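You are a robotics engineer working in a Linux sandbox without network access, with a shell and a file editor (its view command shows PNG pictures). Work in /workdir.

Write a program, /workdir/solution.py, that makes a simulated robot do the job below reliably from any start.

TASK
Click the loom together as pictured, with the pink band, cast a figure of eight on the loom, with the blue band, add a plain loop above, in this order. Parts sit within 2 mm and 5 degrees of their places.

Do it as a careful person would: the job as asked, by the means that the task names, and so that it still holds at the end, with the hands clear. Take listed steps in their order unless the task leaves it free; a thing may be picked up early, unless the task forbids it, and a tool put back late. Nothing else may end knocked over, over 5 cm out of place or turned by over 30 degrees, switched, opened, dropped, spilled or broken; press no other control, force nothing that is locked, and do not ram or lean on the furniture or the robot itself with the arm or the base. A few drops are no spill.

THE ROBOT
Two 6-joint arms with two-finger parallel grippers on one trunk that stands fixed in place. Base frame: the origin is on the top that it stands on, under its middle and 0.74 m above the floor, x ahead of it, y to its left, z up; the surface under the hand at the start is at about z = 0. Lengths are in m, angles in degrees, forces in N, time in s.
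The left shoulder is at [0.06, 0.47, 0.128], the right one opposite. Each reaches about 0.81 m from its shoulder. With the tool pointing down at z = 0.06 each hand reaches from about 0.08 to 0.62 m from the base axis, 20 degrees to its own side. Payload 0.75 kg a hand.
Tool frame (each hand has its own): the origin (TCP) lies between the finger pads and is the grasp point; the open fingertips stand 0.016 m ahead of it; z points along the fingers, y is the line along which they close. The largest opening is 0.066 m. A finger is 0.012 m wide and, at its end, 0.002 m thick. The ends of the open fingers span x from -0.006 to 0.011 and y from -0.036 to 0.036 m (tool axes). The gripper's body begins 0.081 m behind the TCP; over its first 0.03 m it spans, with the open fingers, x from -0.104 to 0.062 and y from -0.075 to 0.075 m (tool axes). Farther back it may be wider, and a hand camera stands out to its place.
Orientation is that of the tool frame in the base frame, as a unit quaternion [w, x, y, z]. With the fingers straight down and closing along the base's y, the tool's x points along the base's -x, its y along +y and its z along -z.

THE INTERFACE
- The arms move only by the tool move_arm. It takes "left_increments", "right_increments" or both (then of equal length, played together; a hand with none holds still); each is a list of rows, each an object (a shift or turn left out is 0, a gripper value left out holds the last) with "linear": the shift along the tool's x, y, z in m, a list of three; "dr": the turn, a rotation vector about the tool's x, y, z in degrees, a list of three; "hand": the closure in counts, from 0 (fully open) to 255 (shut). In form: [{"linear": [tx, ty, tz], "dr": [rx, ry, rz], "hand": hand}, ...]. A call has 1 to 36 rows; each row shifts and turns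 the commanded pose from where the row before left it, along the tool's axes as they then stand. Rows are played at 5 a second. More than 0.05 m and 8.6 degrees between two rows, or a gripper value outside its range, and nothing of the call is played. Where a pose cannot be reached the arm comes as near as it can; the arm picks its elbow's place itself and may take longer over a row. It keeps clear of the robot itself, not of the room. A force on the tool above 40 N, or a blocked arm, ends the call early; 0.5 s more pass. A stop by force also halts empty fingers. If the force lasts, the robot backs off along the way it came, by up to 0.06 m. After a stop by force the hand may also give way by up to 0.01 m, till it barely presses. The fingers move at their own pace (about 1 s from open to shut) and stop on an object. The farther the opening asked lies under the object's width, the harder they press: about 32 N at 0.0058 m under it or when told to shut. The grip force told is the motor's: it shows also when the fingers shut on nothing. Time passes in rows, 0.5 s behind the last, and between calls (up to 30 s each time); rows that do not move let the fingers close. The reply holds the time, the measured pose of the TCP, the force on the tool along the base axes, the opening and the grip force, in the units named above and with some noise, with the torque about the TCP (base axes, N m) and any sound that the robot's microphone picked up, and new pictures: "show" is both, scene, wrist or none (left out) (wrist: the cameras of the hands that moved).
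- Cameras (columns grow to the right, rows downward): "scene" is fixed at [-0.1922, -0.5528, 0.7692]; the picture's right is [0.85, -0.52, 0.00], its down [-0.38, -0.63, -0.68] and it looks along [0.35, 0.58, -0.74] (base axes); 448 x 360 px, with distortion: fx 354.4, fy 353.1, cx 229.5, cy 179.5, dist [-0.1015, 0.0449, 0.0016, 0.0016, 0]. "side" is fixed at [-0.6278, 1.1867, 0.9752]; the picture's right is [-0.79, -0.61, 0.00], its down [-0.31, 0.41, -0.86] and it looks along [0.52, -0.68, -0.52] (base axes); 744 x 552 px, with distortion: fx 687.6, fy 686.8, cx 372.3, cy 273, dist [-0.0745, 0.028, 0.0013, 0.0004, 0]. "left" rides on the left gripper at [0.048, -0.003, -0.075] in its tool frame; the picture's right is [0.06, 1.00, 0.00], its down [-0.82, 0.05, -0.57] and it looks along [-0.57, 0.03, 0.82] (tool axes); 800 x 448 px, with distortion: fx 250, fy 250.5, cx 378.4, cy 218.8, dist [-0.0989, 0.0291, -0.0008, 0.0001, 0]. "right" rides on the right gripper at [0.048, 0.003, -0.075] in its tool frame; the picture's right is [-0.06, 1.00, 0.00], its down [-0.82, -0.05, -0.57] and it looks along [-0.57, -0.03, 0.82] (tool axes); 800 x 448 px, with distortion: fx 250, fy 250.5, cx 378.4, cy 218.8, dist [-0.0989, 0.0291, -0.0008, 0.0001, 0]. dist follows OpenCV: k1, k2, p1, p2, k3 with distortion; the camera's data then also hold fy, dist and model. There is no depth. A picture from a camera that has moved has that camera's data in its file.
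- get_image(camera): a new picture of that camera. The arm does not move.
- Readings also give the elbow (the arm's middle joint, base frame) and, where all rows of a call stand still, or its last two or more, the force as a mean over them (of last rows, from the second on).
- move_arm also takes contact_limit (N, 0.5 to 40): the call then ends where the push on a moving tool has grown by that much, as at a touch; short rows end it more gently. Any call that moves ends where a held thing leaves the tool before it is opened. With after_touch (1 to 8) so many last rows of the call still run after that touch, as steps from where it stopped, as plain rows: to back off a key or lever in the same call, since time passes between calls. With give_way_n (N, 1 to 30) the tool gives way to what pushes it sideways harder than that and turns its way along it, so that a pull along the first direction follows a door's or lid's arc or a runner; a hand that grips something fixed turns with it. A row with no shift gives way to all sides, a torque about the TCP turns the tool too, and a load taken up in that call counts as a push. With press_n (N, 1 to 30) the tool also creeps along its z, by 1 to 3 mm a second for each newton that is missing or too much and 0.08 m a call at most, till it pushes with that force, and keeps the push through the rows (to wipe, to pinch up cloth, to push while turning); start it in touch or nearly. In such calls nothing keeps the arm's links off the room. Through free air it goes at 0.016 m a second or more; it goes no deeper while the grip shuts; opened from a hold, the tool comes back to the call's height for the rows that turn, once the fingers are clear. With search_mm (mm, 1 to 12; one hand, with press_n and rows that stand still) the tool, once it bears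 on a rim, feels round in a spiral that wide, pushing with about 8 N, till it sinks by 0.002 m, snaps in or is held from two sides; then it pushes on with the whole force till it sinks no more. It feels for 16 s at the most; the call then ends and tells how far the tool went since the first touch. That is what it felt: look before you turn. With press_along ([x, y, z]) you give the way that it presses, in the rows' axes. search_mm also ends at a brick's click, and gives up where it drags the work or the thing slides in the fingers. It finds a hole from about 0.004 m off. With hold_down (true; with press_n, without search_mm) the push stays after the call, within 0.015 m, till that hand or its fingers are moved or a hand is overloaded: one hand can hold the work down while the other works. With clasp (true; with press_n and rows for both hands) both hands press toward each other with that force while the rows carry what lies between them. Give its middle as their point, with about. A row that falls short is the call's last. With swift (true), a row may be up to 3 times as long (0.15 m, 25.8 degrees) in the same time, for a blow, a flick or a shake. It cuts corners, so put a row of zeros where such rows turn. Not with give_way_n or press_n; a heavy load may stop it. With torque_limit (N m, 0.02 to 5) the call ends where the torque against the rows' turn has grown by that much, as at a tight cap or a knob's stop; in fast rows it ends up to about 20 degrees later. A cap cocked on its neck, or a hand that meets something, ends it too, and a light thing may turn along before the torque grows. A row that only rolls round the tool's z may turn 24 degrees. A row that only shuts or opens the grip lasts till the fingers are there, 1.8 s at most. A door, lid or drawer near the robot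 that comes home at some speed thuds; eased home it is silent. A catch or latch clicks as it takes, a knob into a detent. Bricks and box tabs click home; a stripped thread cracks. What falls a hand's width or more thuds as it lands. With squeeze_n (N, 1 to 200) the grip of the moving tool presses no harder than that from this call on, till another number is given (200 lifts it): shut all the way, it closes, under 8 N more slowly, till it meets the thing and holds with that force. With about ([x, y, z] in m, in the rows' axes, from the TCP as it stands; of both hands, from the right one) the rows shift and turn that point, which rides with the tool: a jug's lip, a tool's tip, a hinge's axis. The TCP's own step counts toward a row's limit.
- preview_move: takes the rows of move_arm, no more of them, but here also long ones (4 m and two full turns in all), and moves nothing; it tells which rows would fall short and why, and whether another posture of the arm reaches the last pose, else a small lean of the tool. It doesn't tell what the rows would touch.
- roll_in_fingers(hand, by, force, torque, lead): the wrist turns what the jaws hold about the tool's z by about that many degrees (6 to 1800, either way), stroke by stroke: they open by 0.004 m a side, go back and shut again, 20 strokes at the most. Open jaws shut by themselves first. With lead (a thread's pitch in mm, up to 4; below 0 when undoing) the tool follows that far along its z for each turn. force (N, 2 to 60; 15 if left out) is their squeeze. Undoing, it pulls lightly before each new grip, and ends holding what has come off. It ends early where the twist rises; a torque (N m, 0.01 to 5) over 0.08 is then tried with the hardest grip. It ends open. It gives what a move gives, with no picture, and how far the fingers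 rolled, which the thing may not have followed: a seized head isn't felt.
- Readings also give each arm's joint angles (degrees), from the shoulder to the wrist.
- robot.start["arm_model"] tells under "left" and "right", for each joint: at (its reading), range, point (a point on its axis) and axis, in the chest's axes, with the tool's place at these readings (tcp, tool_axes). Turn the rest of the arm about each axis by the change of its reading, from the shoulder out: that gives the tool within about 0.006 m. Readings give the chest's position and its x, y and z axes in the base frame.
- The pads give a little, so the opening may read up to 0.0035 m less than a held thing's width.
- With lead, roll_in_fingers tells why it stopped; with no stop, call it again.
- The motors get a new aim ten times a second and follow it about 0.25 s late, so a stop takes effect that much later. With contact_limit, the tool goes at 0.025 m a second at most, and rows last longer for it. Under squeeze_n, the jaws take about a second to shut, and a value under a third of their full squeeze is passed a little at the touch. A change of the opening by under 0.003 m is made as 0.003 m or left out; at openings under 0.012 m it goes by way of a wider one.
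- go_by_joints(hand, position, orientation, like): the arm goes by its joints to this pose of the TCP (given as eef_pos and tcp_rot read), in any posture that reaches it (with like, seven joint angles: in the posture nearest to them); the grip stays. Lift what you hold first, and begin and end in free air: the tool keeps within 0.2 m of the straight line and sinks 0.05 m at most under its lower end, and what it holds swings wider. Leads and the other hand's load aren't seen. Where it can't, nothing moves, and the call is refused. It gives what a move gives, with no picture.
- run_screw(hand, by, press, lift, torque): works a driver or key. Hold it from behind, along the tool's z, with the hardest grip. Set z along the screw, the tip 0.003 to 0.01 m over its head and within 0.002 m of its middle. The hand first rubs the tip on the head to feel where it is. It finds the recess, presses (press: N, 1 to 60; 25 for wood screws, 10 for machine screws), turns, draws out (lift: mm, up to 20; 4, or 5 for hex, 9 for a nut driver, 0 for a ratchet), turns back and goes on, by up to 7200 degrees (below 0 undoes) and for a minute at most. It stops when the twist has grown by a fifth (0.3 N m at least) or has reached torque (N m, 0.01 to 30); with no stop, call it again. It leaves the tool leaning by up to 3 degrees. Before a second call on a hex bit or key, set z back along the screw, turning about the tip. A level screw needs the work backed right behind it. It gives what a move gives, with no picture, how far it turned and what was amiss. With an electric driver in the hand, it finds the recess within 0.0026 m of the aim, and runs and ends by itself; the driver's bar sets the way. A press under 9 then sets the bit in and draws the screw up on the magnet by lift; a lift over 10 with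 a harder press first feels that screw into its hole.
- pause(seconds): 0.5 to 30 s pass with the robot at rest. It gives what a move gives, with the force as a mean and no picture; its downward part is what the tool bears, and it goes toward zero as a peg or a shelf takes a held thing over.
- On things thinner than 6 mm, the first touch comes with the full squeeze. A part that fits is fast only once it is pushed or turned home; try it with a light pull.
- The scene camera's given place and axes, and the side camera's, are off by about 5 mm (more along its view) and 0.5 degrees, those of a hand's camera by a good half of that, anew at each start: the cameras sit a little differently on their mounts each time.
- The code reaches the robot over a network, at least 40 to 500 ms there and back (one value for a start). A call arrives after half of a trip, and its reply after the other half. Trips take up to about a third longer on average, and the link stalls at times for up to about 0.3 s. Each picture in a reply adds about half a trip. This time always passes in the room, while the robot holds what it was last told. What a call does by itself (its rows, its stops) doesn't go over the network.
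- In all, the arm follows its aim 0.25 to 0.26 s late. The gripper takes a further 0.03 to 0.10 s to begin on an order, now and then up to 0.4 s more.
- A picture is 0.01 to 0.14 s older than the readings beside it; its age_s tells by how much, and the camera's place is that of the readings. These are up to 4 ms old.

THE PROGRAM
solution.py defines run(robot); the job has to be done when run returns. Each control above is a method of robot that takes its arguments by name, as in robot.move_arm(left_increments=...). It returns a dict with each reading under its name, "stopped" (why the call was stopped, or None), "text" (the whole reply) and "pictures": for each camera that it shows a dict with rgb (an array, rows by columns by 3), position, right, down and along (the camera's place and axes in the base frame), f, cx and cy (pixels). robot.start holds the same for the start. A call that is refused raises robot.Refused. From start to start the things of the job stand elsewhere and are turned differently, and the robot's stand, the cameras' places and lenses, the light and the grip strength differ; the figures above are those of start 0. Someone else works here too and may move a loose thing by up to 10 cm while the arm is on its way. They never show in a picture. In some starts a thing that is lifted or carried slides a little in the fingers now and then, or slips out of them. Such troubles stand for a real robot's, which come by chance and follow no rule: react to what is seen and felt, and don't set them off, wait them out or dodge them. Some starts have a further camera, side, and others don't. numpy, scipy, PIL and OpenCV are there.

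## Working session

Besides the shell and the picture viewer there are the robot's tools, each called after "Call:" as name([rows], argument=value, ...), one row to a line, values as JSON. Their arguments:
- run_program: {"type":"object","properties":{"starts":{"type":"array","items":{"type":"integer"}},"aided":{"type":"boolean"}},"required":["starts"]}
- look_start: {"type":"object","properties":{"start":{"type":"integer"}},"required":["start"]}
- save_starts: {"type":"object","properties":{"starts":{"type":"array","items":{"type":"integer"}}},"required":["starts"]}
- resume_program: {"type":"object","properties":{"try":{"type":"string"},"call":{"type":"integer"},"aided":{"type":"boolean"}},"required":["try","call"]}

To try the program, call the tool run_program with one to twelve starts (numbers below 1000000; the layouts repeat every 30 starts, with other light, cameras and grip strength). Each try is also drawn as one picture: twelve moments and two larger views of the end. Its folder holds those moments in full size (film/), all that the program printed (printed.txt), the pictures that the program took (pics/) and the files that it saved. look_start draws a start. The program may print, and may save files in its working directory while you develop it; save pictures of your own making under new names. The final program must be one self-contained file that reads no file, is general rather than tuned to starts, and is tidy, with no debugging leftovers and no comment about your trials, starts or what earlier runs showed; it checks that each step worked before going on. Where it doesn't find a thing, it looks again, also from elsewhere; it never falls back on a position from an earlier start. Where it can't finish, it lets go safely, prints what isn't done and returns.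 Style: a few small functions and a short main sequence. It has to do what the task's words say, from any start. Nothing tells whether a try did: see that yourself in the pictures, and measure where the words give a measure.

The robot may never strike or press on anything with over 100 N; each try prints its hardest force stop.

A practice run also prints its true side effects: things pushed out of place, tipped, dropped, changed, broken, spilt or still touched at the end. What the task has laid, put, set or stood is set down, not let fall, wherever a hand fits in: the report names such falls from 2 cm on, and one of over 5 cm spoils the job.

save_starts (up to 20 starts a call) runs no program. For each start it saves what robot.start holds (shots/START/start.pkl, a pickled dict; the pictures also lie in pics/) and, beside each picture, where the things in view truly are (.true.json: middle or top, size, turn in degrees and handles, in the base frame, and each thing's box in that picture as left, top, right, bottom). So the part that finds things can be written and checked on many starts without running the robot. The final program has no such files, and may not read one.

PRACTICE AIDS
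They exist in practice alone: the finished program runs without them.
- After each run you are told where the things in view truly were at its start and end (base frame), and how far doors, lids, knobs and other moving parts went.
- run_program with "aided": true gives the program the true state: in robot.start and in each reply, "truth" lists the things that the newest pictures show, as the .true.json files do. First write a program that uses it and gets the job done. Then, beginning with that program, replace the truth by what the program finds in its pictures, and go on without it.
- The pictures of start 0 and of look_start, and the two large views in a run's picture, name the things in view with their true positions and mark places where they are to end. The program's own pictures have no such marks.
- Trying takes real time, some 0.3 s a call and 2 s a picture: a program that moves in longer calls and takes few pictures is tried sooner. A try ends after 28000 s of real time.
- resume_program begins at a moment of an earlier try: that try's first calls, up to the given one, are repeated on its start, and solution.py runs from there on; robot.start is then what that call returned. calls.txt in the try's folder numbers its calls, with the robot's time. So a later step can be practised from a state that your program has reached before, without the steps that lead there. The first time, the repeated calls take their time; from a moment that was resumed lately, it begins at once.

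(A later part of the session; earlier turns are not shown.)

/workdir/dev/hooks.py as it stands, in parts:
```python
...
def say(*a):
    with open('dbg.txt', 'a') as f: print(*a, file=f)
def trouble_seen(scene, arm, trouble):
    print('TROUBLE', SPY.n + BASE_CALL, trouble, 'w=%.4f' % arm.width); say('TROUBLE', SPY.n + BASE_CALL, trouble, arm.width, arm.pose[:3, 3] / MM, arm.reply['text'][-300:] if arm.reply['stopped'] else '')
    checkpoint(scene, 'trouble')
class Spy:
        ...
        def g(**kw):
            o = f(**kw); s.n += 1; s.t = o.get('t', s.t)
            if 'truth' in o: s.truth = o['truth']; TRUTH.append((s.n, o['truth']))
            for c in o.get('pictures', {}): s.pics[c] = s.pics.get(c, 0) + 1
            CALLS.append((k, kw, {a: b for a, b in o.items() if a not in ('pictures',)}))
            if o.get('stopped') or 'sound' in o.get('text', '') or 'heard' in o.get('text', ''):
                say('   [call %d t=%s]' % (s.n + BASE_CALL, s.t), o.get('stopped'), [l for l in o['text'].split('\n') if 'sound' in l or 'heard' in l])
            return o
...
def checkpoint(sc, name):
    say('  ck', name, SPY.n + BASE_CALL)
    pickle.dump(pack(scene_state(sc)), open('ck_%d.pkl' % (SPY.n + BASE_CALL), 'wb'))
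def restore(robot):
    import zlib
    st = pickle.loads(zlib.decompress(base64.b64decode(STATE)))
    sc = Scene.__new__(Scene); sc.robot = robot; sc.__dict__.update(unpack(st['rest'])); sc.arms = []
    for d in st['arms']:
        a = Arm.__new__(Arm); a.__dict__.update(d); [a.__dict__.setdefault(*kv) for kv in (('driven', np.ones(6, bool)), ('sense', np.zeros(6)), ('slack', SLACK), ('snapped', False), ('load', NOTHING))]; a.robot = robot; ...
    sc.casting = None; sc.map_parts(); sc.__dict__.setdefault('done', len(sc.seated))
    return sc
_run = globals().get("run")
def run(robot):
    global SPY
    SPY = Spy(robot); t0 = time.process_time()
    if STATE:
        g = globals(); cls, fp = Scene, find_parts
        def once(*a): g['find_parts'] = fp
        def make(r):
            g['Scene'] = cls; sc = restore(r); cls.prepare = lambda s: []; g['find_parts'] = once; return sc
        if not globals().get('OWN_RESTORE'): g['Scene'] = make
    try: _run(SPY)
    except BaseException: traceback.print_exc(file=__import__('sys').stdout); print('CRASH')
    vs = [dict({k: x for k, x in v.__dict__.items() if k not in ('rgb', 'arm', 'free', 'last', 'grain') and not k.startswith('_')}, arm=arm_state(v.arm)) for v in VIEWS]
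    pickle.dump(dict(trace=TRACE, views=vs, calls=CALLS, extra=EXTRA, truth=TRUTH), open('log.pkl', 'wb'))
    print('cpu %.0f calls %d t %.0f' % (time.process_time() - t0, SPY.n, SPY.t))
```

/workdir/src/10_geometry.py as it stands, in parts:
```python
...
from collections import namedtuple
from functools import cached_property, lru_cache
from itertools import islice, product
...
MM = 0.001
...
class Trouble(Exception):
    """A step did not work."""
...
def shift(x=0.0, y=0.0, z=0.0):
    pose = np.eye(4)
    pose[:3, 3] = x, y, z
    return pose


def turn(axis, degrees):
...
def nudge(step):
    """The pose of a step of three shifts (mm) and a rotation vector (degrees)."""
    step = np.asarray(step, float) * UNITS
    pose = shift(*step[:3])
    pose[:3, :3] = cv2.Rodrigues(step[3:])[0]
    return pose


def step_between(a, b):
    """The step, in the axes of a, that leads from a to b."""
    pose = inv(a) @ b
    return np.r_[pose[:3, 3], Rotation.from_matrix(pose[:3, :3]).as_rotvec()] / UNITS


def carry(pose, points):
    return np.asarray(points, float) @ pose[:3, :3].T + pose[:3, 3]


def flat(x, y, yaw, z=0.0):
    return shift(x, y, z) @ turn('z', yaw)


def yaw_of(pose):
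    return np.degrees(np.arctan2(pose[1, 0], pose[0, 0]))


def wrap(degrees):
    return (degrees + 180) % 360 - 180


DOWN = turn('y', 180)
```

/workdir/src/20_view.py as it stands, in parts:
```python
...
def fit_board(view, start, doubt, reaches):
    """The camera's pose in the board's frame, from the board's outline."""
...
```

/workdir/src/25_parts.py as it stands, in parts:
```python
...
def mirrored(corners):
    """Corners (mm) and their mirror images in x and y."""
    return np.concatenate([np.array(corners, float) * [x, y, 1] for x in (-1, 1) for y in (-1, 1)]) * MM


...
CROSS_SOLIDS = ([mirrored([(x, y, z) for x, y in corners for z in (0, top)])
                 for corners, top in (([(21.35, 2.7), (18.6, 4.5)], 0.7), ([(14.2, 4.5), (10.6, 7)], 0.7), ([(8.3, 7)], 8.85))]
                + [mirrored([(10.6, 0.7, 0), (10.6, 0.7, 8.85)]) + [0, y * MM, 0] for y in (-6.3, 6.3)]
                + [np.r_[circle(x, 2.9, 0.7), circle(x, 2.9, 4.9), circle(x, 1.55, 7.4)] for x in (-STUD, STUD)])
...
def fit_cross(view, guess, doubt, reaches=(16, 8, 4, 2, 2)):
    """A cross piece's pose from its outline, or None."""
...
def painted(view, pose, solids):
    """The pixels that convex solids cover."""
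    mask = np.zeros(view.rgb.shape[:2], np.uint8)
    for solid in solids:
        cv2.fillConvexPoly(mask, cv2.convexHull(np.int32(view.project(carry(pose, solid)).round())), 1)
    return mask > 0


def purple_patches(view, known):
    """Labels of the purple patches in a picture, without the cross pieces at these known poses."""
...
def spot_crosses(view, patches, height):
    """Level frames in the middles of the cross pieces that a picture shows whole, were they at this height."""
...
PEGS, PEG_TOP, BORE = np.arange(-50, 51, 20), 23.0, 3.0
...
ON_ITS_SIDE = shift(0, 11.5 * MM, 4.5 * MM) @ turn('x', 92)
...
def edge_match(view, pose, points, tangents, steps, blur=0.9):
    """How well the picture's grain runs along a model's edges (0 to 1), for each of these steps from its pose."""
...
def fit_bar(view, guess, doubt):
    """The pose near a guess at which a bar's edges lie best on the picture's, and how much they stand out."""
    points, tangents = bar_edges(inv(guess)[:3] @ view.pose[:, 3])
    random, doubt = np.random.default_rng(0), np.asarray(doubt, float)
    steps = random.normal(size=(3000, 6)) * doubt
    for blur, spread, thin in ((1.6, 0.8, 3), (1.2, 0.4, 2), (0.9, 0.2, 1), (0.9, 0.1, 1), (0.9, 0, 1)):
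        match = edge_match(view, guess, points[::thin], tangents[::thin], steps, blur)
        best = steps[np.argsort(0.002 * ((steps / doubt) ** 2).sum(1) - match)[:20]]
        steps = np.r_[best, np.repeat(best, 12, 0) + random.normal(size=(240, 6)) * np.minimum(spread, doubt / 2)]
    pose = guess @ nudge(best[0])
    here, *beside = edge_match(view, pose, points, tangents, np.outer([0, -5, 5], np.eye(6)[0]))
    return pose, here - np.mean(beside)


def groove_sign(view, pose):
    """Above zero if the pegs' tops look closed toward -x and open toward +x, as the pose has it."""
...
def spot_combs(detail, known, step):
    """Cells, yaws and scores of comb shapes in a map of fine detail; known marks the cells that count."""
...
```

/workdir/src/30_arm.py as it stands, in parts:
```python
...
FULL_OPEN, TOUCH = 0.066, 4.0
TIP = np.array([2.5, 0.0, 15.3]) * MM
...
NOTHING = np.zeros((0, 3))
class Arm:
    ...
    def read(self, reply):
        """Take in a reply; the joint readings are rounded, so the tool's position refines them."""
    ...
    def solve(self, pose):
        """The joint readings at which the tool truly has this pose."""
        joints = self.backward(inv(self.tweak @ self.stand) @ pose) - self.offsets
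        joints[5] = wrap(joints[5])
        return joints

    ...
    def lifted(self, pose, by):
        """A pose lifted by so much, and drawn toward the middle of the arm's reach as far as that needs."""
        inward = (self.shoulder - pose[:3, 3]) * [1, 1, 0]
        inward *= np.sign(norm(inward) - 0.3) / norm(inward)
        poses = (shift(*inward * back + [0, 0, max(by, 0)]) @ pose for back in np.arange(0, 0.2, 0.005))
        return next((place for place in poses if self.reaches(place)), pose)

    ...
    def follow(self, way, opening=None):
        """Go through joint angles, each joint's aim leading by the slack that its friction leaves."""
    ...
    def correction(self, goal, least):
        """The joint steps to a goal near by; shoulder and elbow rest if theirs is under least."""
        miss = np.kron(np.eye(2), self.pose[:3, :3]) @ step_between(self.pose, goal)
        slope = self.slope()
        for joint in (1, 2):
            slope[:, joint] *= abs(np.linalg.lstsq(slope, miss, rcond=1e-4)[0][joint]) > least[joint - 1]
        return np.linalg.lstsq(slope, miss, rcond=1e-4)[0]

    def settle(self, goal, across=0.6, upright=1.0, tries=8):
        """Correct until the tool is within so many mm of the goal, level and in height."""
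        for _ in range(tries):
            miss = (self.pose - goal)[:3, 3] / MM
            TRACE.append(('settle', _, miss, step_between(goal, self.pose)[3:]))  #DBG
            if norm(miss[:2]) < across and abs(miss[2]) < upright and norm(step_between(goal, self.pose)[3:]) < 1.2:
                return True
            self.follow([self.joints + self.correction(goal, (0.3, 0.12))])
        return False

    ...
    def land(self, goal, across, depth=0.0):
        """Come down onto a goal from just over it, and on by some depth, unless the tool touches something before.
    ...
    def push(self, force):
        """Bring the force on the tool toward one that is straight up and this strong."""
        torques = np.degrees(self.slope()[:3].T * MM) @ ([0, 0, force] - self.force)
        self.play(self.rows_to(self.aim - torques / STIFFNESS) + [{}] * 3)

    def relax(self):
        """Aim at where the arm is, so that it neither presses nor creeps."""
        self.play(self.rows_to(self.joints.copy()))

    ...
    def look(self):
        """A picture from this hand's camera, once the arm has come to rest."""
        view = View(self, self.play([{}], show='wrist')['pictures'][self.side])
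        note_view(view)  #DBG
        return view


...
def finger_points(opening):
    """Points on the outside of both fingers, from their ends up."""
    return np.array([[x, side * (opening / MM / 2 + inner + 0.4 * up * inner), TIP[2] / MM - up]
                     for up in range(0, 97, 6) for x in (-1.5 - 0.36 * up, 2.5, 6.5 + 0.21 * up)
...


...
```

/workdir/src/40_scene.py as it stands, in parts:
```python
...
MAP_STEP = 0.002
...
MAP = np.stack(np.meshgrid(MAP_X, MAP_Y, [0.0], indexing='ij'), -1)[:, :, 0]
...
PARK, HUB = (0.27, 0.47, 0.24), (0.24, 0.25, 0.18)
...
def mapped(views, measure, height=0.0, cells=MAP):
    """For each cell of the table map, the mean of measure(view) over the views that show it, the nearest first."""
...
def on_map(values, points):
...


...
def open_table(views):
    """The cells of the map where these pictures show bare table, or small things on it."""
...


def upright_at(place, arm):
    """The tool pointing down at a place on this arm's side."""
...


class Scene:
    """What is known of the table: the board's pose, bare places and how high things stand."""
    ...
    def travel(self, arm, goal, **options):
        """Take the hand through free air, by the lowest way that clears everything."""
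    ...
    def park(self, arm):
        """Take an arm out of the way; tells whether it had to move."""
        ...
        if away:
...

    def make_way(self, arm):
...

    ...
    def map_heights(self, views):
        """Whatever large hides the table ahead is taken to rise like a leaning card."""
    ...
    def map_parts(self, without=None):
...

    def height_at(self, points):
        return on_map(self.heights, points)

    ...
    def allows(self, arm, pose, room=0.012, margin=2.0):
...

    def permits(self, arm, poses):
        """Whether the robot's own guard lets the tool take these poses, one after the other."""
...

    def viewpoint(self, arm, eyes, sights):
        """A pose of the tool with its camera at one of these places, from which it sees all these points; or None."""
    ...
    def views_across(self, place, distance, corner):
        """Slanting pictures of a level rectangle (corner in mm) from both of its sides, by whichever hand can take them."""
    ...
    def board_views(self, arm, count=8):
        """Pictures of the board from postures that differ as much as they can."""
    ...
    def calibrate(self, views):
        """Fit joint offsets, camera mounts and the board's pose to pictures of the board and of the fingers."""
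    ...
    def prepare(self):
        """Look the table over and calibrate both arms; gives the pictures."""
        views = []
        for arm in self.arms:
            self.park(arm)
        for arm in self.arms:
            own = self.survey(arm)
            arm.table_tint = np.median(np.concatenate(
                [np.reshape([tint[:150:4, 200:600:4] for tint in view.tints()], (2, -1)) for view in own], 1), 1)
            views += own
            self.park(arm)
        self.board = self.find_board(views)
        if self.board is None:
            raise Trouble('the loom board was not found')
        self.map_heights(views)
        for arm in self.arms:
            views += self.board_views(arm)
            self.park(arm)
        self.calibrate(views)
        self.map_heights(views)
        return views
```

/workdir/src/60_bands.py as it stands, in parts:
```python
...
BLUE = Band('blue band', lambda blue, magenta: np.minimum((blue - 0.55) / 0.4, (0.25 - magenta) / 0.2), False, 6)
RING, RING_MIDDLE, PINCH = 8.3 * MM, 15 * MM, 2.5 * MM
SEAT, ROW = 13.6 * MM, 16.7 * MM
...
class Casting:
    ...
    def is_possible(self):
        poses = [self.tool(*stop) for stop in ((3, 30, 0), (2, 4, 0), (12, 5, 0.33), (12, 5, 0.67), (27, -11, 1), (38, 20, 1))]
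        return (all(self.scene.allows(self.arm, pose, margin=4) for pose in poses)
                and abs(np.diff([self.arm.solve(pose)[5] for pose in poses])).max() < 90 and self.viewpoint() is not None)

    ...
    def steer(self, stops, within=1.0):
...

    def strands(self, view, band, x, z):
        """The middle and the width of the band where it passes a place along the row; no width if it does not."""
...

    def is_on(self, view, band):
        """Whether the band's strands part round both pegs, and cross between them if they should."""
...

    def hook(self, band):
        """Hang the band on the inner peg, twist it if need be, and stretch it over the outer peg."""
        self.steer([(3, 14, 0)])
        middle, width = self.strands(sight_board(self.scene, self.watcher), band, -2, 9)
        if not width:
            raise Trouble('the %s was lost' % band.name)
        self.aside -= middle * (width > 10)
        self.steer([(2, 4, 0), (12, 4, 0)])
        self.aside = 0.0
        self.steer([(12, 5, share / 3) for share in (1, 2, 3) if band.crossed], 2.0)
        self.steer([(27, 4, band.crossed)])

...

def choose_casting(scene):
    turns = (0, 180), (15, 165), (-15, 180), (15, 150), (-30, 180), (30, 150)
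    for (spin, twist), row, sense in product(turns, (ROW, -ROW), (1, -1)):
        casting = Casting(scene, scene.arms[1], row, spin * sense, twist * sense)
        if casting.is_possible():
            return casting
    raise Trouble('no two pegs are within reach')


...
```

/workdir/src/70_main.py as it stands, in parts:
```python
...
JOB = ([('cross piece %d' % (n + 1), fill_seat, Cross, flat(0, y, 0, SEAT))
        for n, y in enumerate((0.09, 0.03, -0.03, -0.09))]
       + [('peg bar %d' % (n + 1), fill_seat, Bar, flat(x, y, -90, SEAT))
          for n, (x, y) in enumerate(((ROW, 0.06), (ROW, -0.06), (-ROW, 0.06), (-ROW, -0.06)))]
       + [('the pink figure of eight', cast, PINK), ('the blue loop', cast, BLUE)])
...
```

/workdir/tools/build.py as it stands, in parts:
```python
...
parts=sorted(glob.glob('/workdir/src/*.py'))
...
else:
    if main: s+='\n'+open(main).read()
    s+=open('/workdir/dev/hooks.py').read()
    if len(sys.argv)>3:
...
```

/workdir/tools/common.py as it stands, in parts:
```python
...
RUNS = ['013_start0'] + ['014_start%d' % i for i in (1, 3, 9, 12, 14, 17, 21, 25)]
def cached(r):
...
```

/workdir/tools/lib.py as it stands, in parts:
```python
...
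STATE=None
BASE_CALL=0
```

```bash
cd /workdir; cat > src/45_search.py <<'EOF'


# ---------------------------------------------------------------- the parts as they are found and held

# The tool's pose on a part, the opening to come with, the width to expect and the squeeze.
Grip = namedtuple('Grip', 'pose opening width squeeze')


def reach_down(lean, yaw):
    """The tool's pose round the lowest point of its fingertips, leaning about the line along which they close."""
    corner = TIP + np.array([(lean != 0) + 4.5 * np.sign(lean), 0, 0]) * MM
    return turn('z', yaw) @ turn('y', -lean) @ DOWN @ shift(*-corner)


def upright(pose):
    return pose[2, 2] > 0.7


def resting(pose, across, spin):
    """The doubt about a part that rests on the table: it may only shift along it and spin."""
    up = abs(pose[2, :3]).round()
    return np.r_[across * (1 - up), spin * up] + 0.02


class Part:
    """A loose or seated part; its frame is in the middle of its underside, with x along it."""

    def __init__(self, pose):
        self.pose = pose

    @property
    def middle(self):
        return carry(self.pose, self.hull.mean(0))

    @property
    def floor(self):
        return carry(self.pose, self.hull)[:, 2].min()

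    def doubt(self):
        return resting(self.pose, 2, 3) if self.floor < 3 * MM else np.array([2, 2, 2, 3, 3, 3])

    def grips(self, pose):
        """The grips that come from above and do not reach under the part."""
        floor = carry(pose, self.hull)[:, 2].min() - 0.3 * MM
        return [grip for grip in self.home_grips + self.spare_grips if (pose @ grip.pose)[2, 2] < -0.57
                and carry(pose @ grip.pose, finger_points(grip.opening))[:, 2].min() > floor]


class Cross(Part):
    name = 'cross piece'
    hull = mirrored([(x, 7, z) for x in (10, 21) for z in (0, 8.8)])
    rests = [shift(z=height * MM) @ turn('x', roll) @ shift(z=-4.4 * MM) for roll, height in ((0, 4.4), (90, 7), (-90, 7), (180, 4.4))]
    home_grips = [Grip(shift(z=5.5 * MM) @ reach_down(0, yaw), 0.026, 0.013, 200) for yaw in (0, 180)]
    # Leaning, by its sides or its studs; then by its tabs, at a slant that lets it be tipped over.
    spare_grips = ([Grip(shift(z=z * MM) @ reach_down(lean, yaw + way), opening, width, 15)
                    for z, way, opening, width in ((1.5, 0, 0.024, 0.013), (1.5, 90, 0.05, 0.039), (6.5, 0, 0.024, 0.013))
                    for lean in (0, 30, -30) for yaw in (0, 180)]
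                   + [Grip(shift(z=4.4 * MM) @ turn('x', roll) @ shift(z=-depth * MM) @ reach_down(0, yaw), 0.052, 0.04, 15)
                      for depth, rolls in ((4.5, (45, -45)), (1.5, (135, -135))) for roll in rolls for yaw in (90, -90)])
    lead_in, play, ways, crown = 3 * MM, 0.9, (0, 180), (0, 0, 7.4 * MM)

    @staticmethod
    def fit(view, guess, doubt):
        return fit_cross(view, guess, doubt)

    @staticmethod
    def spot(scene, views):
        """Level frames where these pictures hint at a piece, those seen from nearest first."""
        known = [part.pose for part in scene.parts(Cross)]
        hints = [(norm((view.pose - place)[:3, 3]), place) for view in views
                 for place in spot_crosses(view, purple_patches(view, known), 4 * MM)]
        return [place for _, place in sorted(hints, key=lambda hint: hint[0]) if on_map(scene.fixed, place[None, :3, 3]) < 0.03]

    @staticmethod
    def recognise(scene, views, place):
        """The pose of the piece that these pictures show near a place, on whichever face it lies; or None."""
        known = [part.pose for part in scene.parts(Cross)]
        patches = [purple_patches(view, known) for view in views]
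        meetings = [(norm((pair[0] - pair[-1])[:2, 3]) + 0.1 * norm((pair[0] - place)[:3, 3]), pair[0])
                    for height in np.arange(4, 33, 2) * MM
                    for pair in product(*(spot_crosses(view, patch, height) for view, patch in zip(views, patches))) if pair]
        miss, place = min(meetings, key=lambda meeting: meeting[0], default=(1, None))
        fits = []
        for rest in Cross.rests if miss < 0.015 else []:
            floor = place[2, 3] - carry(rest, Cross.hull.mean(0))[2]
            pose, match = flat(*place[:2, 3], yaw_of(place), floor * (floor > 6 * MM)) @ rest, []
            for view, patch in list(zip(views, patches)) * 2:
                fitted = fit_cross(view, pose, Cross(pose).doubt() * 2)
                pose = pose if fitted is None else fitted
                model = painted(view, pose, CROSS_SOLIDS)
                seen = np.isin(patch, patch[model]) & (patch > 0)
                match.append((model & seen).sum() / ((model | seen).sum() + 1))
            fits.append((np.mean(match[-len(views):]), pose))
        say('  recognise', [v.name for v in views], round(miss, 4), np.round([f[0] for f in fits], 2))  #DBG
        match, pose = max(fits, key=lambda fit: fit[0], default=(0, None))
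        return pose if match > 0.65 else None


class Bar(Part):
    name = 'peg bar'
    hull = mirrored([(x, 4.4, z) for x in (10, 32, 54) for z in (0, PEG_TOP)])
    rests = [np.eye(4), ON_ITS_SIDE, ON_ITS_SIDE @ turn('z', 180)]
    home_grips = [Grip(shift(z=2 * MM) @ reach_down(0, yaw), 0.022, 0.008, 200) for yaw in (0, 180)]
    # Round two neighbouring pegs, with the fingers' lowest point on the table as the bar lies.
    spare_grips = [Grip(inv(rest) @ shift(along * MM, -4.5 * MM, 0.5 * MM) @ reach_down(lean, yaw), 0.034, 0.025, 15)
                   for rest in rests[1:] for along in (0, -20, 20, -40, 40) for lean, yaw in ((47, 90), (-42, -90), (0, 90), (0, -90))]
    lead_in, play, ways, crown = 6.5 * MM, 1.3, (0,), (10 * MM, 0, PEG_TOP * MM)

    @staticmethod
    def fit(view, guess, doubt):
        pose, contrast = fit_bar(view, guess, doubt)
        view.count = round(contrast, 3)  #DBG
        return pose if contrast > 0.13 else None

    @staticmethod
    def spot(scene, views):
        """Level frames where these pictures hint at a bar, the clearest first."""
        unknown = open_table(views) & ~ndimage.binary_dilation(scene.heights > 0)
        combs = spot_combs(mapped(views, sparkle, 4.5 * MM), unknown, MAP_STEP)
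        return [flat(*MAP[cell][:2], yaw) for score, cell, yaw in combs if score > 0.08]

    @staticmethod
    def recognise(scene, views, place):
        """The pose of the bar that these pictures show near a place, lying or standing; or None."""
        guesses = [place @ flat(0, aside * MM, yaw) @ rest for aside, yaw, rest in
                   ((0, 0, ON_ITS_SIDE), (0, 180, ON_ITS_SIDE), (14, 180, ON_ITS_SIDE), (7, 0, np.eye(4)), (-4, 0, np.eye(4)))]
        tries = [[fit_bar(view, guess, resting(guess, 5, 3)) for view in views] for guess in guesses]
        fits = max(tries, key=lambda fits: sum(contrast for _, contrast in fits))
        pose, contrast = max(fits, key=lambda fit: fit[1], default=(None, 0))
        say('  recognise', [v.name for v in views], [[round(float(c), 2) for _, c in t] for t in tries], [round(float(groove_sign(v, f[0])), 2) for v, f in zip(views, fits)])  #DBG
        if contrast < 0.15:
            return None
        groove = sum(contrast * groove_sign(view, seen) for view, (seen, contrast) in zip(views, fits))
        return pose @ turn('z', 180 * (groove < 0))


def enter_parts(scene, kind, views):
    """Enter the parts of a kind that these pictures hint at, each once close pictures bear it out."""
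    tried = []
    for place in kind.spot(scene, views):
        if len(scene.parts(kind)) == 4 or len(tried) == 6:
            break
        if all((abs(step_between(other, place)[:2]) > kind.hull[:, :2].max(0) / MM + 12).any() for other in tried):
            tried.append(place)
            pose = kind.recognise(scene, scene.views_across(place, 0.165, kind.hull[:, :2].max(0) / MM + 8), place)
            say('  hint', place[:2, 3] / MM, round(yaw_of(place)), None if pose is None else (kind(pose).middle / MM, round(yaw_of(pose)), pose[2, :3]))  #DBG
            if pose is not None and all(norm(kind(pose).middle - part.middle) > 0.012 for part in scene.parts(kind)):
                scene.loose.append(kind(pose))
                scene.map_parts()


def search(scene, kind, near):
    """Look for the missing parts of a kind: at these places first, then outward from them all over the table."""
    grid = [np.array([x, y, 0]) for x in (0.0, 0.2, 0.4) for y in np.arange(-0.6, 0.61, 0.2)]
    for x, y, _ in [*near, *sorted(grid, key=lambda spot: min(norm(spot - place) for place in near))]:
        if len(scene.parts(kind)) < 4 and scene.sides[0] < y < scene.sides[1]:
            say(' search', x, y)  #DBG
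            enter_parts(scene, kind, scene.views_across(flat(x, y, 0), 0.25, (70, 70)))
EOF
cat > src/50_handling.py <<'EOF'


# ---------------------------------------------------------------- planning

def over(tool):
    """The pose from which a part is looked at before it is gripped."""
    return shift(z=0.03) @ tool @ shift(-0.01)


def can_hold(scene, arm, grip, pose, easily=True):
    """Whether the hand fits round a part at this pose and can come and go; easily is with the arm not stretched."""
    tool = pose @ grip.pose
    if not all(scene.allows(arm, place, margin=4 if easily else 2) for place in (tool, over(tool))):
        return False
    fingers = carry(tool, finger_points(grip.opening))
    return arm.solve(tool)[2] > 45 * easily and bool((scene.height_at(fingers) <= np.maximum(fingers[:, 2], 0)).all())


def holds(scene, part, pose, easily=True):
    return ((arm, grip) for grip in part.grips(pose) for arm in scene.arms if can_hold(scene, arm, grip, pose, easily))


def free_places(scene, hull, start, toward):
    """Level frames in which a hull is on the open table, those on the way from a point toward a pose first."""
    room = ndimage.distance_transform_edt(scene.table & (scene.heights == 0)) * MAP_STEP
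    spots = MAP[::8, ::8][(room > 0.02)[::8, ::8] & (norm(MAP[::8, ::8], axis=-1) > 0.1)]
    spots = spots[np.argsort(norm(spots - start, axis=1) + 1.5 * norm(spots - toward[:3, 3], axis=1))][:500]
    yaws = sorted(range(0, 360, 30), key=lambda yaw: abs(wrap(yaw - yaw_of(toward))))
    places = (flat(x, y, yaw) for (x, y, _), yaw in product(spots, yaws))
    return (place for place in places if on_map(room, carry(place, hull)).min() > 0.015)


def plan(scene, part, seats, easily):
    """How many moves take the part to one of these seats, and the first move's arm, grip and goal; or None."""
    def permitted(arm, grip, pose):
        return scene.permits(arm, [over(pose @ grip.pose), pose @ grip.pose])

    def places(rest):
        return (place @ rest for place in free_places(scene, carry(rest, part.hull), part.middle, seats[0]))

    def moves(options, goals):
        return ((arm, grip, goal) for goal in goals for arm, grip in options
                if (goal @ grip.pose)[2, 2] < -0.57 and can_hold(scene, arm, grip, goal))

    def finishes(pose, easily=True):
        return (end for end in ends if upright(pose) and can_hold(scene, *end[:2], pose, easily))

    scene.map_parts(without=part)
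    ends = [(arm, grip, seat) for seat, grip, arm in product(seats, part.home_grips, scene.arms)
            if scene.allows(arm, over(seat @ grip.pose)) and arm.solve(seat @ grip.pose)[2] > 45]
    ends.sort(key=lambda end: -ease(end[0], end[2] @ end[1].pose))
    for arm, grip, seat in finishes(part.pose, easily):
        if permitted(arm, grip, part.pose) and permitted(arm, grip, seat):
            return 1, (arm, grip, seat)
    ends = [end for end in ends if permitted(*end)]
    first = list(islice((hold for hold in holds(scene, part, part.pose, easily) if permitted(*hold, part.pose)), 6))
    stands = list(islice((place for place in places(np.eye(4)) if any(finishes(place))), 300 * bool(first)))
    for move in islice(moves(first, stands), 20):
        if permitted(*move):
            return 2, move
    for rest in part.rests if stands else []:
        for move in islice(moves(first, places(rest)), 300):
            if any(moves(list(islice(holds(scene, part, move[2]), 6)), stands[::3])) and permitted(*move):
                return 3, move
    return None


def ease(arm, tool):
    """How comfortable a pose is: the arm not stretched and the wrist not wound up."""
    joints = arm.solve(tool)
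    return min(joints[2], 70) - abs(joints[5]) / 30


def choose_move(scene, kind, seats):
    """The loose part of a kind that is fewest moves from these seats, the number of moves and the first of them."""
    for easily in (True, False):
        plans = []
        for part in [part for part in scene.loose if isinstance(part, kind)]:
            found = plan(scene, part, seats, easily)
            plans += [(part, *found)] if found else []
            if found and found[0] == 1:
                break
        if plans:
            return min(plans, key=lambda entry: entry[1])
    scene.loose = [part for part in scene.loose if not isinstance(part, kind)]
    scene.map_parts()
    search(scene, kind, [scene.board[:3, 3]])
    raise Trouble('no %s was within reach' % kind.name)


# ---------------------------------------------------------------- handling

def rise(arm, height=0.03):
    goal = arm.lifted(arm.pose, height)
    for _ in range(3):
        if arm.pose[2, 3] < goal[2, 3] - 0.005:
            arm.move(goal, stride=0.012)


def descend(arm, tool):
    """Bring the open fingers down to a pose from over it."""
    arm.move(shift(z=0.014) @ tool)
    arm.settle(shift(z=0.014) @ tool, 1.5, 3.0, 3)
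    for _ in range(3):
        arm.move(shift(z=0.006) @ tool, stride=0.004)
        n = len(TRACE)  #DBG
        arm.land(tool, 0.7)
        miss = (arm.pose - tool)[:3, 3] / MM
        say('  down', sum(t[0] == 'land' for t in TRACE[n:]), miss, step_between(tool, arm.pose)[3:], arm.force)  #DBG
        if -1.5 < miss[2] < 2.5 and norm(miss[:2]) < 1.5:
            break
    arm.relax()


def locate(scene, arm, part, grip):
    """Bring the hand over a part and find its pose again; where it shows faintly from there, look across it."""
    scene.travel(arm, over(part.pose @ grip.pose), opening=grip.opening)
    pose = part.fit(arm.look(), part.pose, part.doubt())
    say('  located', VIEWS[-1].name, VIEWS[-1].count, None if pose is None else step_between(part.pose, pose))  #DBG
    if pose is not None:
        return pose
    scene.map_parts()
    views = scene.views_across(flat(*part.middle[:2], yaw_of(part.pose)), 0.165, part.hull[:, :2].max(0) / MM + 8)
    poses = [part.fit(view, part.pose, part.doubt()) for view in sorted(views, key=lambda view: view.arm is not arm)]
    say('  across', [(v.name, v.count) for v in views], [None if pose is None else step_between(part.pose, pose) for pose in poses])  #DBG
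    for pose in poses:
        if pose is not None:
            scene.make_way(arm)
            scene.map_parts(without=part)
            scene.travel(arm, over(pose @ grip.pose), opening=grip.opening)
            return pose
    raise Trouble('a %s was not where it had been' % part.name)


def pick(scene, arm, part, grip):
    """Grip a part and lift it; gives its pose in the tool's frame."""
    part.pose = locate(scene, arm, part, grip)
    descend(arm, part.pose @ grip.pose)
    arm.grip(0, grip.squeeze)
    say('  gripped', arm.width, step_between(part.pose @ grip.pose, arm.pose), arm.force)  #DBG
    if abs(arm.width - grip.width) > 0.003:
        let_go(arm, grip.opening)
        raise Trouble('a %s was missed' % part.name)
    held = inv(arm.pose) @ part.pose
    held[1, 3] = inv(grip.pose)[1, 3]
    arm.load = carry(held, part.hull)
    rise(arm, 0.025)
    return held


def let_go(arm, opening):
    arm.relax()
    arm.grip(opening)
    arm.load = NOTHING
    rise(arm)


def measure_held(part, grip, view, held, doubt):
    """The pose in the tool's frame of the part in the fingers, which may have slid there; None if it shows too faintly."""
    if view.width < grip.width - 0.004:
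        raise Trouble('a %s slipped from the fingers' % part.name)
    for spread in (1, 4):
        pose = part.fit(view, view.arm.pose @ held, np.multiply(doubt, spread))
        say('  in hand', view.name, view.count, None if pose is None else step_between(view.arm.pose @ held, pose), view.arm.width)  #DBG
        if pose is not None:
            return inv(view.arm.pose) @ pose
    return None


def set_down(arm, tool, opening):
    """Lower the hand onto a pose from over it, till its load rests on the table, and let go there."""
    arm.move(shift(z=0.007) @ tool, stride=0.008)
    arm.land(tool, 1.5, 2 * MM)
    say('  put', step_between(tool, arm.pose), arm.force)  #DBG
    if (arm.pose - tool)[2, 3] > 0.008 and arm.force[2] < TOUCH:
        raise Trouble('the %s arm did not get down to the table' % arm.side)
    miss = (arm.pose - tool)[:2, 3]
    let_go(arm, opening)
    return miss


def put_down(scene, arm, part, grip, held, goal):
    """Set the held part down on the table, where it is taken up in another way."""
    scene.travel(arm, shift(z=0.025) @ goal @ inv(held))
    seen = measure_held(part, grip, arm.look(), held, [1.0, 1.0, 1.0, 2, 2, 2])
    tool = goal @ inv(held if seen is None else seen)
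    part.pose = shift(*set_down(arm, tool, grip.opening)) @ goal


def empty_hand(scene, arm):
    """Set down on the open table whatever the hand still holds."""
    rise(arm, 0.025)
    if len(arm.load) and arm.width > 0.0003:
        slanted = turn('z', -yaw_of(arm.pose)) @ shift(*-arm.pose[:3, 3]) @ arm.pose
        hull = carry(slanted, np.r_[arm.load, finger_points(arm.width + 0.012)[:54]])
        tools = (shift(z=-hull[:, 2].min()) @ place @ slanted for place in free_places(scene, hull, arm.pose[:3, 3], arm.pose))
        for tool in tools:
            if scene.allows(arm, tool, margin=4) and arm.solve(tool)[2] > 45 and scene.permits(arm, [tool]):
                scene.travel(arm, shift(z=0.025) @ tool)
                set_down(arm, tool, arm.width + 0.012)
                break
    else:
        arm.load = NOTHING


def sight_board(scene, arm):
    """A picture, with the arm's calibration touched up so that it shows the board in its place."""
    view = arm.look()
    seen, _, count = fit_board(view, inv(scene.board) @ view.pose, [1.0] * 3 + [0.1] * 3, (8, 4, 3))
    if count > 60:
        arm.tweak = scene.board @ seen @ inv(view.pose) @ arm.tweak
        say('  tweak', count, (scene.board @ seen - view.pose)[:3, 3] / MM)  #DBG
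        view.pose = scene.board @ seen
    return view


def press(arm, floor, most):
    """Push down ever harder until something snaps in; give up early if the tool stays high over its floor."""
    for force in range(7, most + 1, 3):
        if arm.snapped or force > 13 and (arm.pose - floor)[2, 3] > 3 * MM:
            break
        arm.push(force)
        say('  push', force, (arm.pose - floor)[:3, 3] / MM, arm.force, arm.snapped)  #DBG
    arm.relax()


def insert(scene, arm, part, grip, held, seat):
    """Line the held part up with its seat, lower it in and push, until it has snapped in or is down in it."""
    scene.travel(arm, shift(z=0.03) @ seat @ inv(held))
    arm.snapped = False
    for x, y in ((0, 0), (0, 0), (0, 0), (0.8, 0), (-0.8, 0), (0, 0.7), (0, -0.7), (0, 0)):
        arm.move(shift(z=part.lead_in + 0.006) @ seat @ inv(held), stride=0.008)
        held = measure_held(part, grip, sight_board(scene, arm), held, [2, 0.7, 0.6, 0.5, 1, 1.5])
        if held is None:
            raise Trouble('a %s shifted in the fingers' % part.name)
        aim = seat @ shift(x * MM, y * MM)
        n = len(TRACE)  #DBG
        arm.land(shift(z=part.lead_in) @ aim @ inv(held), 0.4, part.lead_in)
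        say('  landed', sum(t[0] == 'land' for t in TRACE[n:]), step_between(seat, arm.pose @ held), arm.force)  #DBG
        if norm(step_between(aim, arm.pose @ held)[:2]) < part.play:
            press(arm, aim @ inv(held), 28)
            if arm.snapped or (arm.pose @ held - seat)[2, 3] < 1.5 * MM:
                return
    raise Trouble('a %s did not go into its seat' % part.name)


def thumb_in(arm, part, tool):
    """Press a part that lies in its seat home with the shut fingertips."""
    floor = shift(*carry(part.pose, part.crown) - carry(tool, TIP)) @ tool
    arm.grip(0)
    descend(arm, shift(z=MM) @ floor)
    press(arm, floor, 37)
    rise(arm, 0.02)


def click_in(scene, arm, part, grip, held, seat):
    """Put the held part in its seat; it counts as seated once it was heard to snap in and is not seen elsewhere."""
    insert(scene, arm, part, grip, held, seat)
    let_go(arm, grip.opening)
    pose = part.fit(sight_board(scene, arm), seat, [1, 1, 1, 0.5, 0.5, 1])
    say('  seated', arm.snapped, VIEWS[-1].name, VIEWS[-1].count, None if pose is None else step_between(seat, pose))  #DBG
    part.pose, miss = seat, np.nan if pose is None else norm(step_between(seat, pose)[:2])
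    if not arm.snapped and miss < 1.3:
        thumb_in(arm, part, seat @ grip.pose)
    if not arm.snapped or miss > 3:
        raise Trouble('a %s did not snap in' % part.name)
    scene.loose.remove(part)
    scene.seated.append(part)


def advance(scene, kind, seats):
    """Take the handiest part of a kind one move nearer to a seat; tells whether it is in."""
    part, count, (arm, grip, goal) = choose_move(scene, kind, seats)
    say(kind.name, count, arm.side, part.pose[:2, 3] / MM, '->', goal[:2, 3] / MM, np.round(yaw_of(goal)), 'tilt', np.round(np.degrees(np.arccos(-(part.pose @ grip.pose)[2, 2]))), 'J3', arm.solve(part.pose @ grip.pose)[2].round(), SPY.n + BASE_CALL)  #DBG
    scene.map_parts()
    scene.make_way(arm)
    scene.map_parts(without=part)
    try:
        (click_in if count == 1 else put_down)(scene, arm, part, grip, pick(scene, arm, part, grip), goal)
    except Trouble as trouble:
        trouble_seen(scene, arm, trouble)  #DBG
        empty_hand(scene, arm)
        scene.loose.remove(part)
        scene.map_parts()
        search(scene, kind, [arm.pose[:3, 3] * [1, 1, 0]])
        raise trouble
    scene.map_parts()
    if count > 1: checkpoint(scene, 'put down')  #DBG
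    return count == 1


def fill_seat(scene, kind, seat):
    """Click a part of a kind into a seat."""
    troubles = []
    for _ in range(15):
        try:
            if advance(scene, kind, [scene.board @ seat @ turn('z', yaw) for yaw in kind.ways]):
                return
        except Trouble as trouble:
            troubles.append(str(trouble))
            say('AGAIN', trouble)  #DBG
            if sum('within reach' in text for text in troubles) > 1:
                raise
    raise Trouble('no %s could be brought to its seat' % kind.name)
EOF
python - <<'EOF'
def sub(f, old, new, n=1):
    s=open(f).read(); assert s.count(old)>=1, (f, old[:60]); open(f,'w').write(s.replace(old,new))
def between(f, a, b, new):
    s=open(f).read(); i=s.index(a); j=s.index(b,i) if b else len(s); open(f,'w').write(s[:i]+new+s[j:])
f='src/40_scene.py'
sub(f,'''    def height_at(self''','''    def parts(self, kind):
        return [part for part in self.loose + self.seated if isinstance(part, kind)]

    def height_at(self''')
f='src/25_parts.py'
sub(f,'''    pose = guess @ nudge(best[0])
    here, *beside = edge_match(view, pose, points, tangents, np.outer([0, -5, 5], np.eye(6)[0]))
    return pose, here - np.mean(beside)
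''','''    pose = guess @ nudge(best[0])
    shifts = np.array([0, -10, 10, -20, 20] if doubt[0] > 3 else [0])
    here, *beside = (edge_match(view, pose, points, tangents, np.outer(shifts + off, np.eye(6)[0])) for off in (0, -5, 5))
    return pose @ shift(shifts[here.argmax()] * MM), (here - np.mean(beside, 0))[here.argmax()]
''')
f='src/60_bands.py'
sub(f,'RING, RING_MIDDLE, PINCH = 8.3 * MM, 15 * MM, 2.5 * MM','RING, RING_MIDDLE, PINCH = 8.3 * MM, 15 * MM, 3.7 * MM')
between(f,'    def hook(self','def choose_casting','''    def hook(self, band, before, after):
        """Hang the band on the inner peg, twist it from one roll of the hand to another, and stretch it past the outer peg."""
        self.steer([(3, 14, before)])
        middle, width = self.strands(sight_board(self.scene, self.watcher), band, -2, 9)
        if not width:
            raise Trouble('the %s was lost' % band.name)
        self.aside = -middle * (width > 10)
        self.steer([(1, 3, before), (10, 3, before)])
        self.aside = 0.0
        self.steer([(18, 4, roll) for roll in np.linspace(before, after, 4 if band.crossed else 1)], 1.5)
        self.steer([(27, 4, after)])

    def lower(self, band, roll):
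        """Centre the stretched band and lower it behind the outer peg; tells whether it went round both."""
        past = 27.5
        for _ in range(5):
            view = self.watcher.look()
            middle, width = self.strands(view, band, 20, 2)
            if not width or not self.strands(view, band, 3.5, -3)[1]:
                return False
            if abs(middle) > 0.7:
                self.aside -= middle * past / 20
            else:
                self.arm.land(self.tool(past, 1, roll), 0.5, 5 * MM)
                say('    behind', (inv(self.pegs) @ self.arm.pose @ np.r_[TIP, 1])[:3] / MM, self.arm.force)  #DBG
                if self.arm.force[2] > TOUCH + 2:
                    past += 1.5
                else:
                    self.steer([(past, -band.depth, roll)], 0.7)
                    if self.is_on(self.watcher.look(), band):
                        return True
            self.steer([(past, 4, roll)], 0.7)
        return False

    def lay(self, band):
        """Cast the band that the hand holds, and let go of it; each new attempt starts from the hand's other roll."""
        self.scene.travel(self.arm, self.tool(3, 30, 0))
        sight_board(self.scene, self.arm)
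        self.scene.travel(self.watcher, self.viewpoint(), opening=FULL_OPEN)
        checkpoint(self.scene, 'band in hand')  #DBG
        for before in (0, 1) * 3:
            after, self.aside = before ^ band.crossed, 0.0
            self.steer([(3, 30, before)], 3.0)
            self.hook(band, before, after)
            if self.lower(band, after):
                self.arm.grip(0.004)
                self.arm.load = NOTHING
                return self.steer([(32, 1 - band.depth, after), (38, 6 - band.depth, after), (38, 20, after)], 3.0)
            self.steer([(27, 16, after), (15, 30, after)], 3.0)
        raise Trouble('the %s did not go round the pegs' % band.name)


''')
f='src/70_main.py'
between(f,'def run(robot):',None,'''def run(robot):
    scene, left = Scene(robot), list(JOB)
    try:
        survey = scene.prepare()
        for kind in (Cross, Bar):
            if STATE: left = left[scene.done:]; break  #DBG
            enter_parts(scene, kind, survey)
            search(scene, kind, [scene.board[:3, 3]])
        say('found', [(p.name[0], p.middle * 1e3) for p in scene.loose])  #DBG
        while left:
            scene.done = len(JOB) - len(left); checkpoint(scene, 'before ' + left[0][0])  #DBG
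            _, step, *details = left[0]
            step(scene, *details)
            left.pop(0)
    except (Trouble, robot.Refused) as trouble:
        print('Stopped, as %s. Not done: %s.' % (trouble, ', '.join(name for name, *_ in left)))
    for arm in scene.arms[::-1]:
        with suppress(Trouble, robot.Refused):
            if len(arm.load):
                empty_hand(scene, arm)
            scene.park(arm)
''')
sub('src/10_geometry.py','from functools','from contextlib import suppress\nfrom functools')
f='src/40_scene.py'
sub(f,'''        """Look the table over and calibrate both arms; gives the pictures."""''','''        """Look the table over and calibrate both arms; gives the pictures of the table."""''')
sub(f,'''        for arm in self.arms:
            views += self.board_views(arm)
            self.park(arm)
        self.calibrate(views)
        self.map_heights(views)
        return views''','''        close = []
        for arm in self.arms:
            close += self.board_views(arm)
            self.park(arm)
        self.calibrate(views + close)
        self.map_heights(views + close)
        return views''')
f='dev/hooks.py'
between(f,'        g = globals(); cls, fp','    try: _run(SPY)','''        g = globals(); cls = Scene
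        def make(r):
            g['Scene'] = cls; sc = restore(r); cls.prepare = lambda s: []; return sc
        if not globals().get('OWN_RESTORE'): g['Scene'] = make
''')
EOF
python tools/build.py lib -; cat tools/t33.py; grep -n "minimize" src/*
```

```text
from common import *
import time
Scene.permits=lambda *a: True
for r in RUNS:
    log,V,sc,views=cached(r); t0=time.time(); sc.map_heights(views); find_parts(sc,views[:12]); t1=time.time()
    o=''
    for name,step,kind,seat in JOB[:8]:
            S=[sc.board@seat@turn('z',a) for a in kind.ways]
            res=[]
            for p in sc.loose:
                if type(p) is kind:
                    try: res.append((plan(sc,p,S),p))
                    except Trouble: res.append(((9,None),p))
            if not res: o+=' none'; continue
            (n,m),p=min(res,key=lambda x:x[0][0]); o+=' '+''.join(str(x[0][0]) for x in res)+(m[0].side[0] if m else '')
            if m and n>1: o+='(%d,%d>%d,%d,%d)'%(*p.pose[:2,3]/MM,*m[2][:2,3]/MM,yaw_of(m[2]))
            sc.loose.remove(p); p.pose=S[0]; sc.seated.append(p)
    print(r,(sc.board[:2,3]/MM).round(),'%.0fs %.0fs'%(t1-t0,time.time()-t1),o)
src/10_geometry.py:16:from scipy.optimize import least_squares, minimize
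```

```bash
cd /workdir; python - <<'EOF'
def sub(f, old, new, n=1):
    s=open(f).read(); assert s.count(old)>=1, (f, old[:60]); open(f,'w').write(s.replace(old,new))
def between(f, a, b, new):
    s=open(f).read(); i=s.index(a); j=s.index(b,i) if b else len(s); open(f,'w').write(s[:i]+new+s[j:])
sub('src/10_geometry.py','least_squares, minimize','least_squares')
f='src/60_bands.py'
between(f,'    def lower(self','    def lay(self','''    def sink(self, x, depth, roll):
        """Lower the fingertips behind the outer peg; tells whether they got past its rim."""
        for z in np.linspace(-1, -depth, 4):
            self.steer([(x, z, roll)], 0.8)
            if self.arm.force[2] > 2 * TOUCH:
                return False
        return True

    def lower(self, band, roll):
        """Centre the stretched band and lower it over the outer peg; tells whether it went round both."""
        past = 27.0
        for _ in range(6):
            view = self.watcher.look()
            middle, width = self.strands(view, band, 20, 2)
            if not width or not self.strands(view, band, 3.5, -3)[1]:
                return False
            if abs(middle) > 0.7:
                self.aside -= middle * past / 20
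            elif not self.sink(past, band.depth, roll):
                past += 1.5
            elif self.is_on(self.watcher.look(), band):
                return True
            self.steer([(past, 4, roll)], 0.7)
        return False

''')
sub(f,'''((3, 30, 0), (2, 4, 0), (12, 5, 0.33), (12, 5, 0.67), (27, -11, 1), (38, 20, 1))]''','''((3, 30, 0), (27, -11, 0), (18, 4, 0.33), (18, 4, 0.67), (27, -11, 1), (3, 30, 1))]''')
f='src/30_arm.py'
sub(f,'''                return True
            self.follow([self.joints + self.correction(goal, (0.3, 0.12))])
        return False
''','''                break
            if self.force[2] < 2 * TOUCH:
                self.follow([self.joints + self.correction(goal, (0.3, 0.12))])
''')
sub(f,'"""Correct until the tool is within so many mm of the goal, level and in height."""','"""Correct until the tool is within so many mm of the goal, level and in height, unless it bears on something."""')
EOF
grep -n "settle(" src/*; python tools/build.py lib -; cd tools; cat > t33.py <<'EOF'
from common import *
import time
Scene.permits=lambda *a: True
lib.say=lambda *a: None
for r in (RUNS if len(sys.argv)<2 else [RUNS[int(i)] for i in sys.argv[1].split(',')]):
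    log,V,sc,views=cached(r); t0=time.time(); sc.map_heights(views)
    for a in sc.arms:
        a.open_view=[v for v in views if v.arm.side==a.side][0]; a.tweak=np.eye(4); a.joints=a.solve(upright_at(PARK,a))
    o=''
    for kind in (Cross,Bar):
        hints=kind.spot(sc,views[:12]); o+=' %d hints'%len(hints)
        for place in hints:
            p=kind(flat(*place[:2,3],yaw_of(place))@(ON_ITS_SIDE if kind is Bar else np.eye(4)))
            if len(sc.parts(kind))<4 and all(norm(p.middle-q.middle)>0.02 for q in sc.loose):
                sights=carry(place,mirrored([(*(kind.hull[:,:2].max(0)/MM+8),0),(0,0,0)])); w=''
                for side in (1,-1):
                    eyes = [carry(place @ turn('z', yaw) @ turn('x', side * slant), [0, 0, 0.165 * far]) for slant, far in ((45, 1), (35, 1.2)) for yaw in (0, 25, -25)]
                    w+=next((a.side[0] for a in sorted(sc.arms,key=lambda a:norm(a.shoulder-place[:3,3])) if sc.viewpoint(a,eyes,sights) is not None),'-')
                o+=' '+w; sc.loose.append(p); sc.map_parts()
    t1=time.time(); o+=' |'
    for name,step,kind,seat in JOB[:8]:
            S=[sc.board@seat@turn('z',a) for a in kind.ways]
            for _ in range(4):
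                p,n,m=choose_move(sc,kind,S); o+=' %d%s'%(n,m[0].side[0])+('!' if m[0].solve(p.pose@m[1].pose)[2]<45 else '')
                p.pose=m[2]
                if n==1: break
            o+=','; sc.loose.remove(p); sc.seated.append(p)
    print(r,(sc.board[:2,3]/MM).round(),'%.0fs %.0fs'%(t1-t0,time.time()-t1),o,flush=True)
EOF
time python t33.py; python t48.py
```

```text
src/30_arm.py:200:    def settle(self, goal, across=0.6, upright=1.0, tries=8):
src/50_handling.py:103:    arm.settle(shift(z=0.014) @ tool, 1.5, 3.0, 3)
src/60_bands.py:79:            self.arm.settle(self.tool(*stop), within, max(within, 1.0), 4)Traceback (most recent call last):
  File "/workdir/tools/t33.py", line 24, in <module>
    p,n,m=choose_move(sc,kind,S); o+=' %d%s'%(n,m[0].side[0])+('!' if m[0].solve(p.pose@m[1].pose)[2]<45 else '')
          ~~~~~~~~~~~^^^^^^^^^^^
  File "/workdir/tools/lib.py", line 1222, in choose_move
    search(scene, kind, [scene.board[:3, 3]])
    ~~~~~~^^^^^^^^^^^^^^^^^^^^^^^^^^^^^^^^^^^
  File "/workdir/tools/lib.py", line 1135, in search
    enter_parts(scene, kind, scene.views_across(flat(x, y, 0), 0.25, (70, 70)))
                             ~~~~~~~~~~~~~~~~~~^^^^^^^^^^^^^^^^^^^^^^^^^^^^^^^
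  File "/workdir/tools/lib.py", line 874, in views_across
    self.travel(arm, pose, opening=FULL_OPEN)
    ~~~~~~~~~~~^^^^^^^^^^^^^^^^^^^^^^^^^^^^^^
  File "/workdir/tools/lib.py", line 778, in travel
    hull = np.r_[HAND_HULL, finger_points(arm.width), finger_points(options.get('opening', 0)), arm.load]
                                                                                                ^^^^^^^^
AttributeError: 'Arm' object has no attribute 'load'

real	0m12.500s
user	0m10.282s
sys	0m0.693s
Traceback (most recent call last):
  File "/workdir/tools/t48.py", line 9, in <module>
    for ahead,half,top in FITTINGS: raise_box(sc.fixed,sc.board@shift(ahead),half,top)
        ^^^^^^^^^^^^^^
ValueError: not enough values to unpack (expected 3, got 2)
```

```bash
cd /workdir/tools; sed -i 's/^lib.say=.*/lib.say=lambda *a: None; lib.search=lambda *a: None/' t33.py; python - <<'EOF'
s=open('t33.py').read()
s=s.replace("                p,n,m=choose_move(sc,kind,S); o+=","                keep=list(sc.loose)\n                try: p,n,m=choose_move(sc,kind,S)\n                except Trouble: sc.loose=keep; p=[q for q in keep if type(q) is kind][0]; o+=' NONE%s'%(p.middle/MM).round(); p.pose=S[0]; break\n                o+=")
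open('t33.py','w').write(s)
EOF
time python t33.py 0,1
```

```text
013_start0 [184. -27.] 11s 2s  16 hints rr rr rr rr 30 hints ll ll ll ll | 1r, 1r, 1r, 1r, 2l 1l, NONE[ 88. 202.   4.], 2l 1r, 2l 1l,
014_start1 [ 234. -128.] 9s 3s  9 hints rr rr rr rr 45 hints rr ll ll ll | 1r, 1r, 1r, 1r, 2r 1r, 2l 1r, 2l 1r, 2l 1r,
real	0m25.805s
user	0m22.593s
sys	0m0.925s
```

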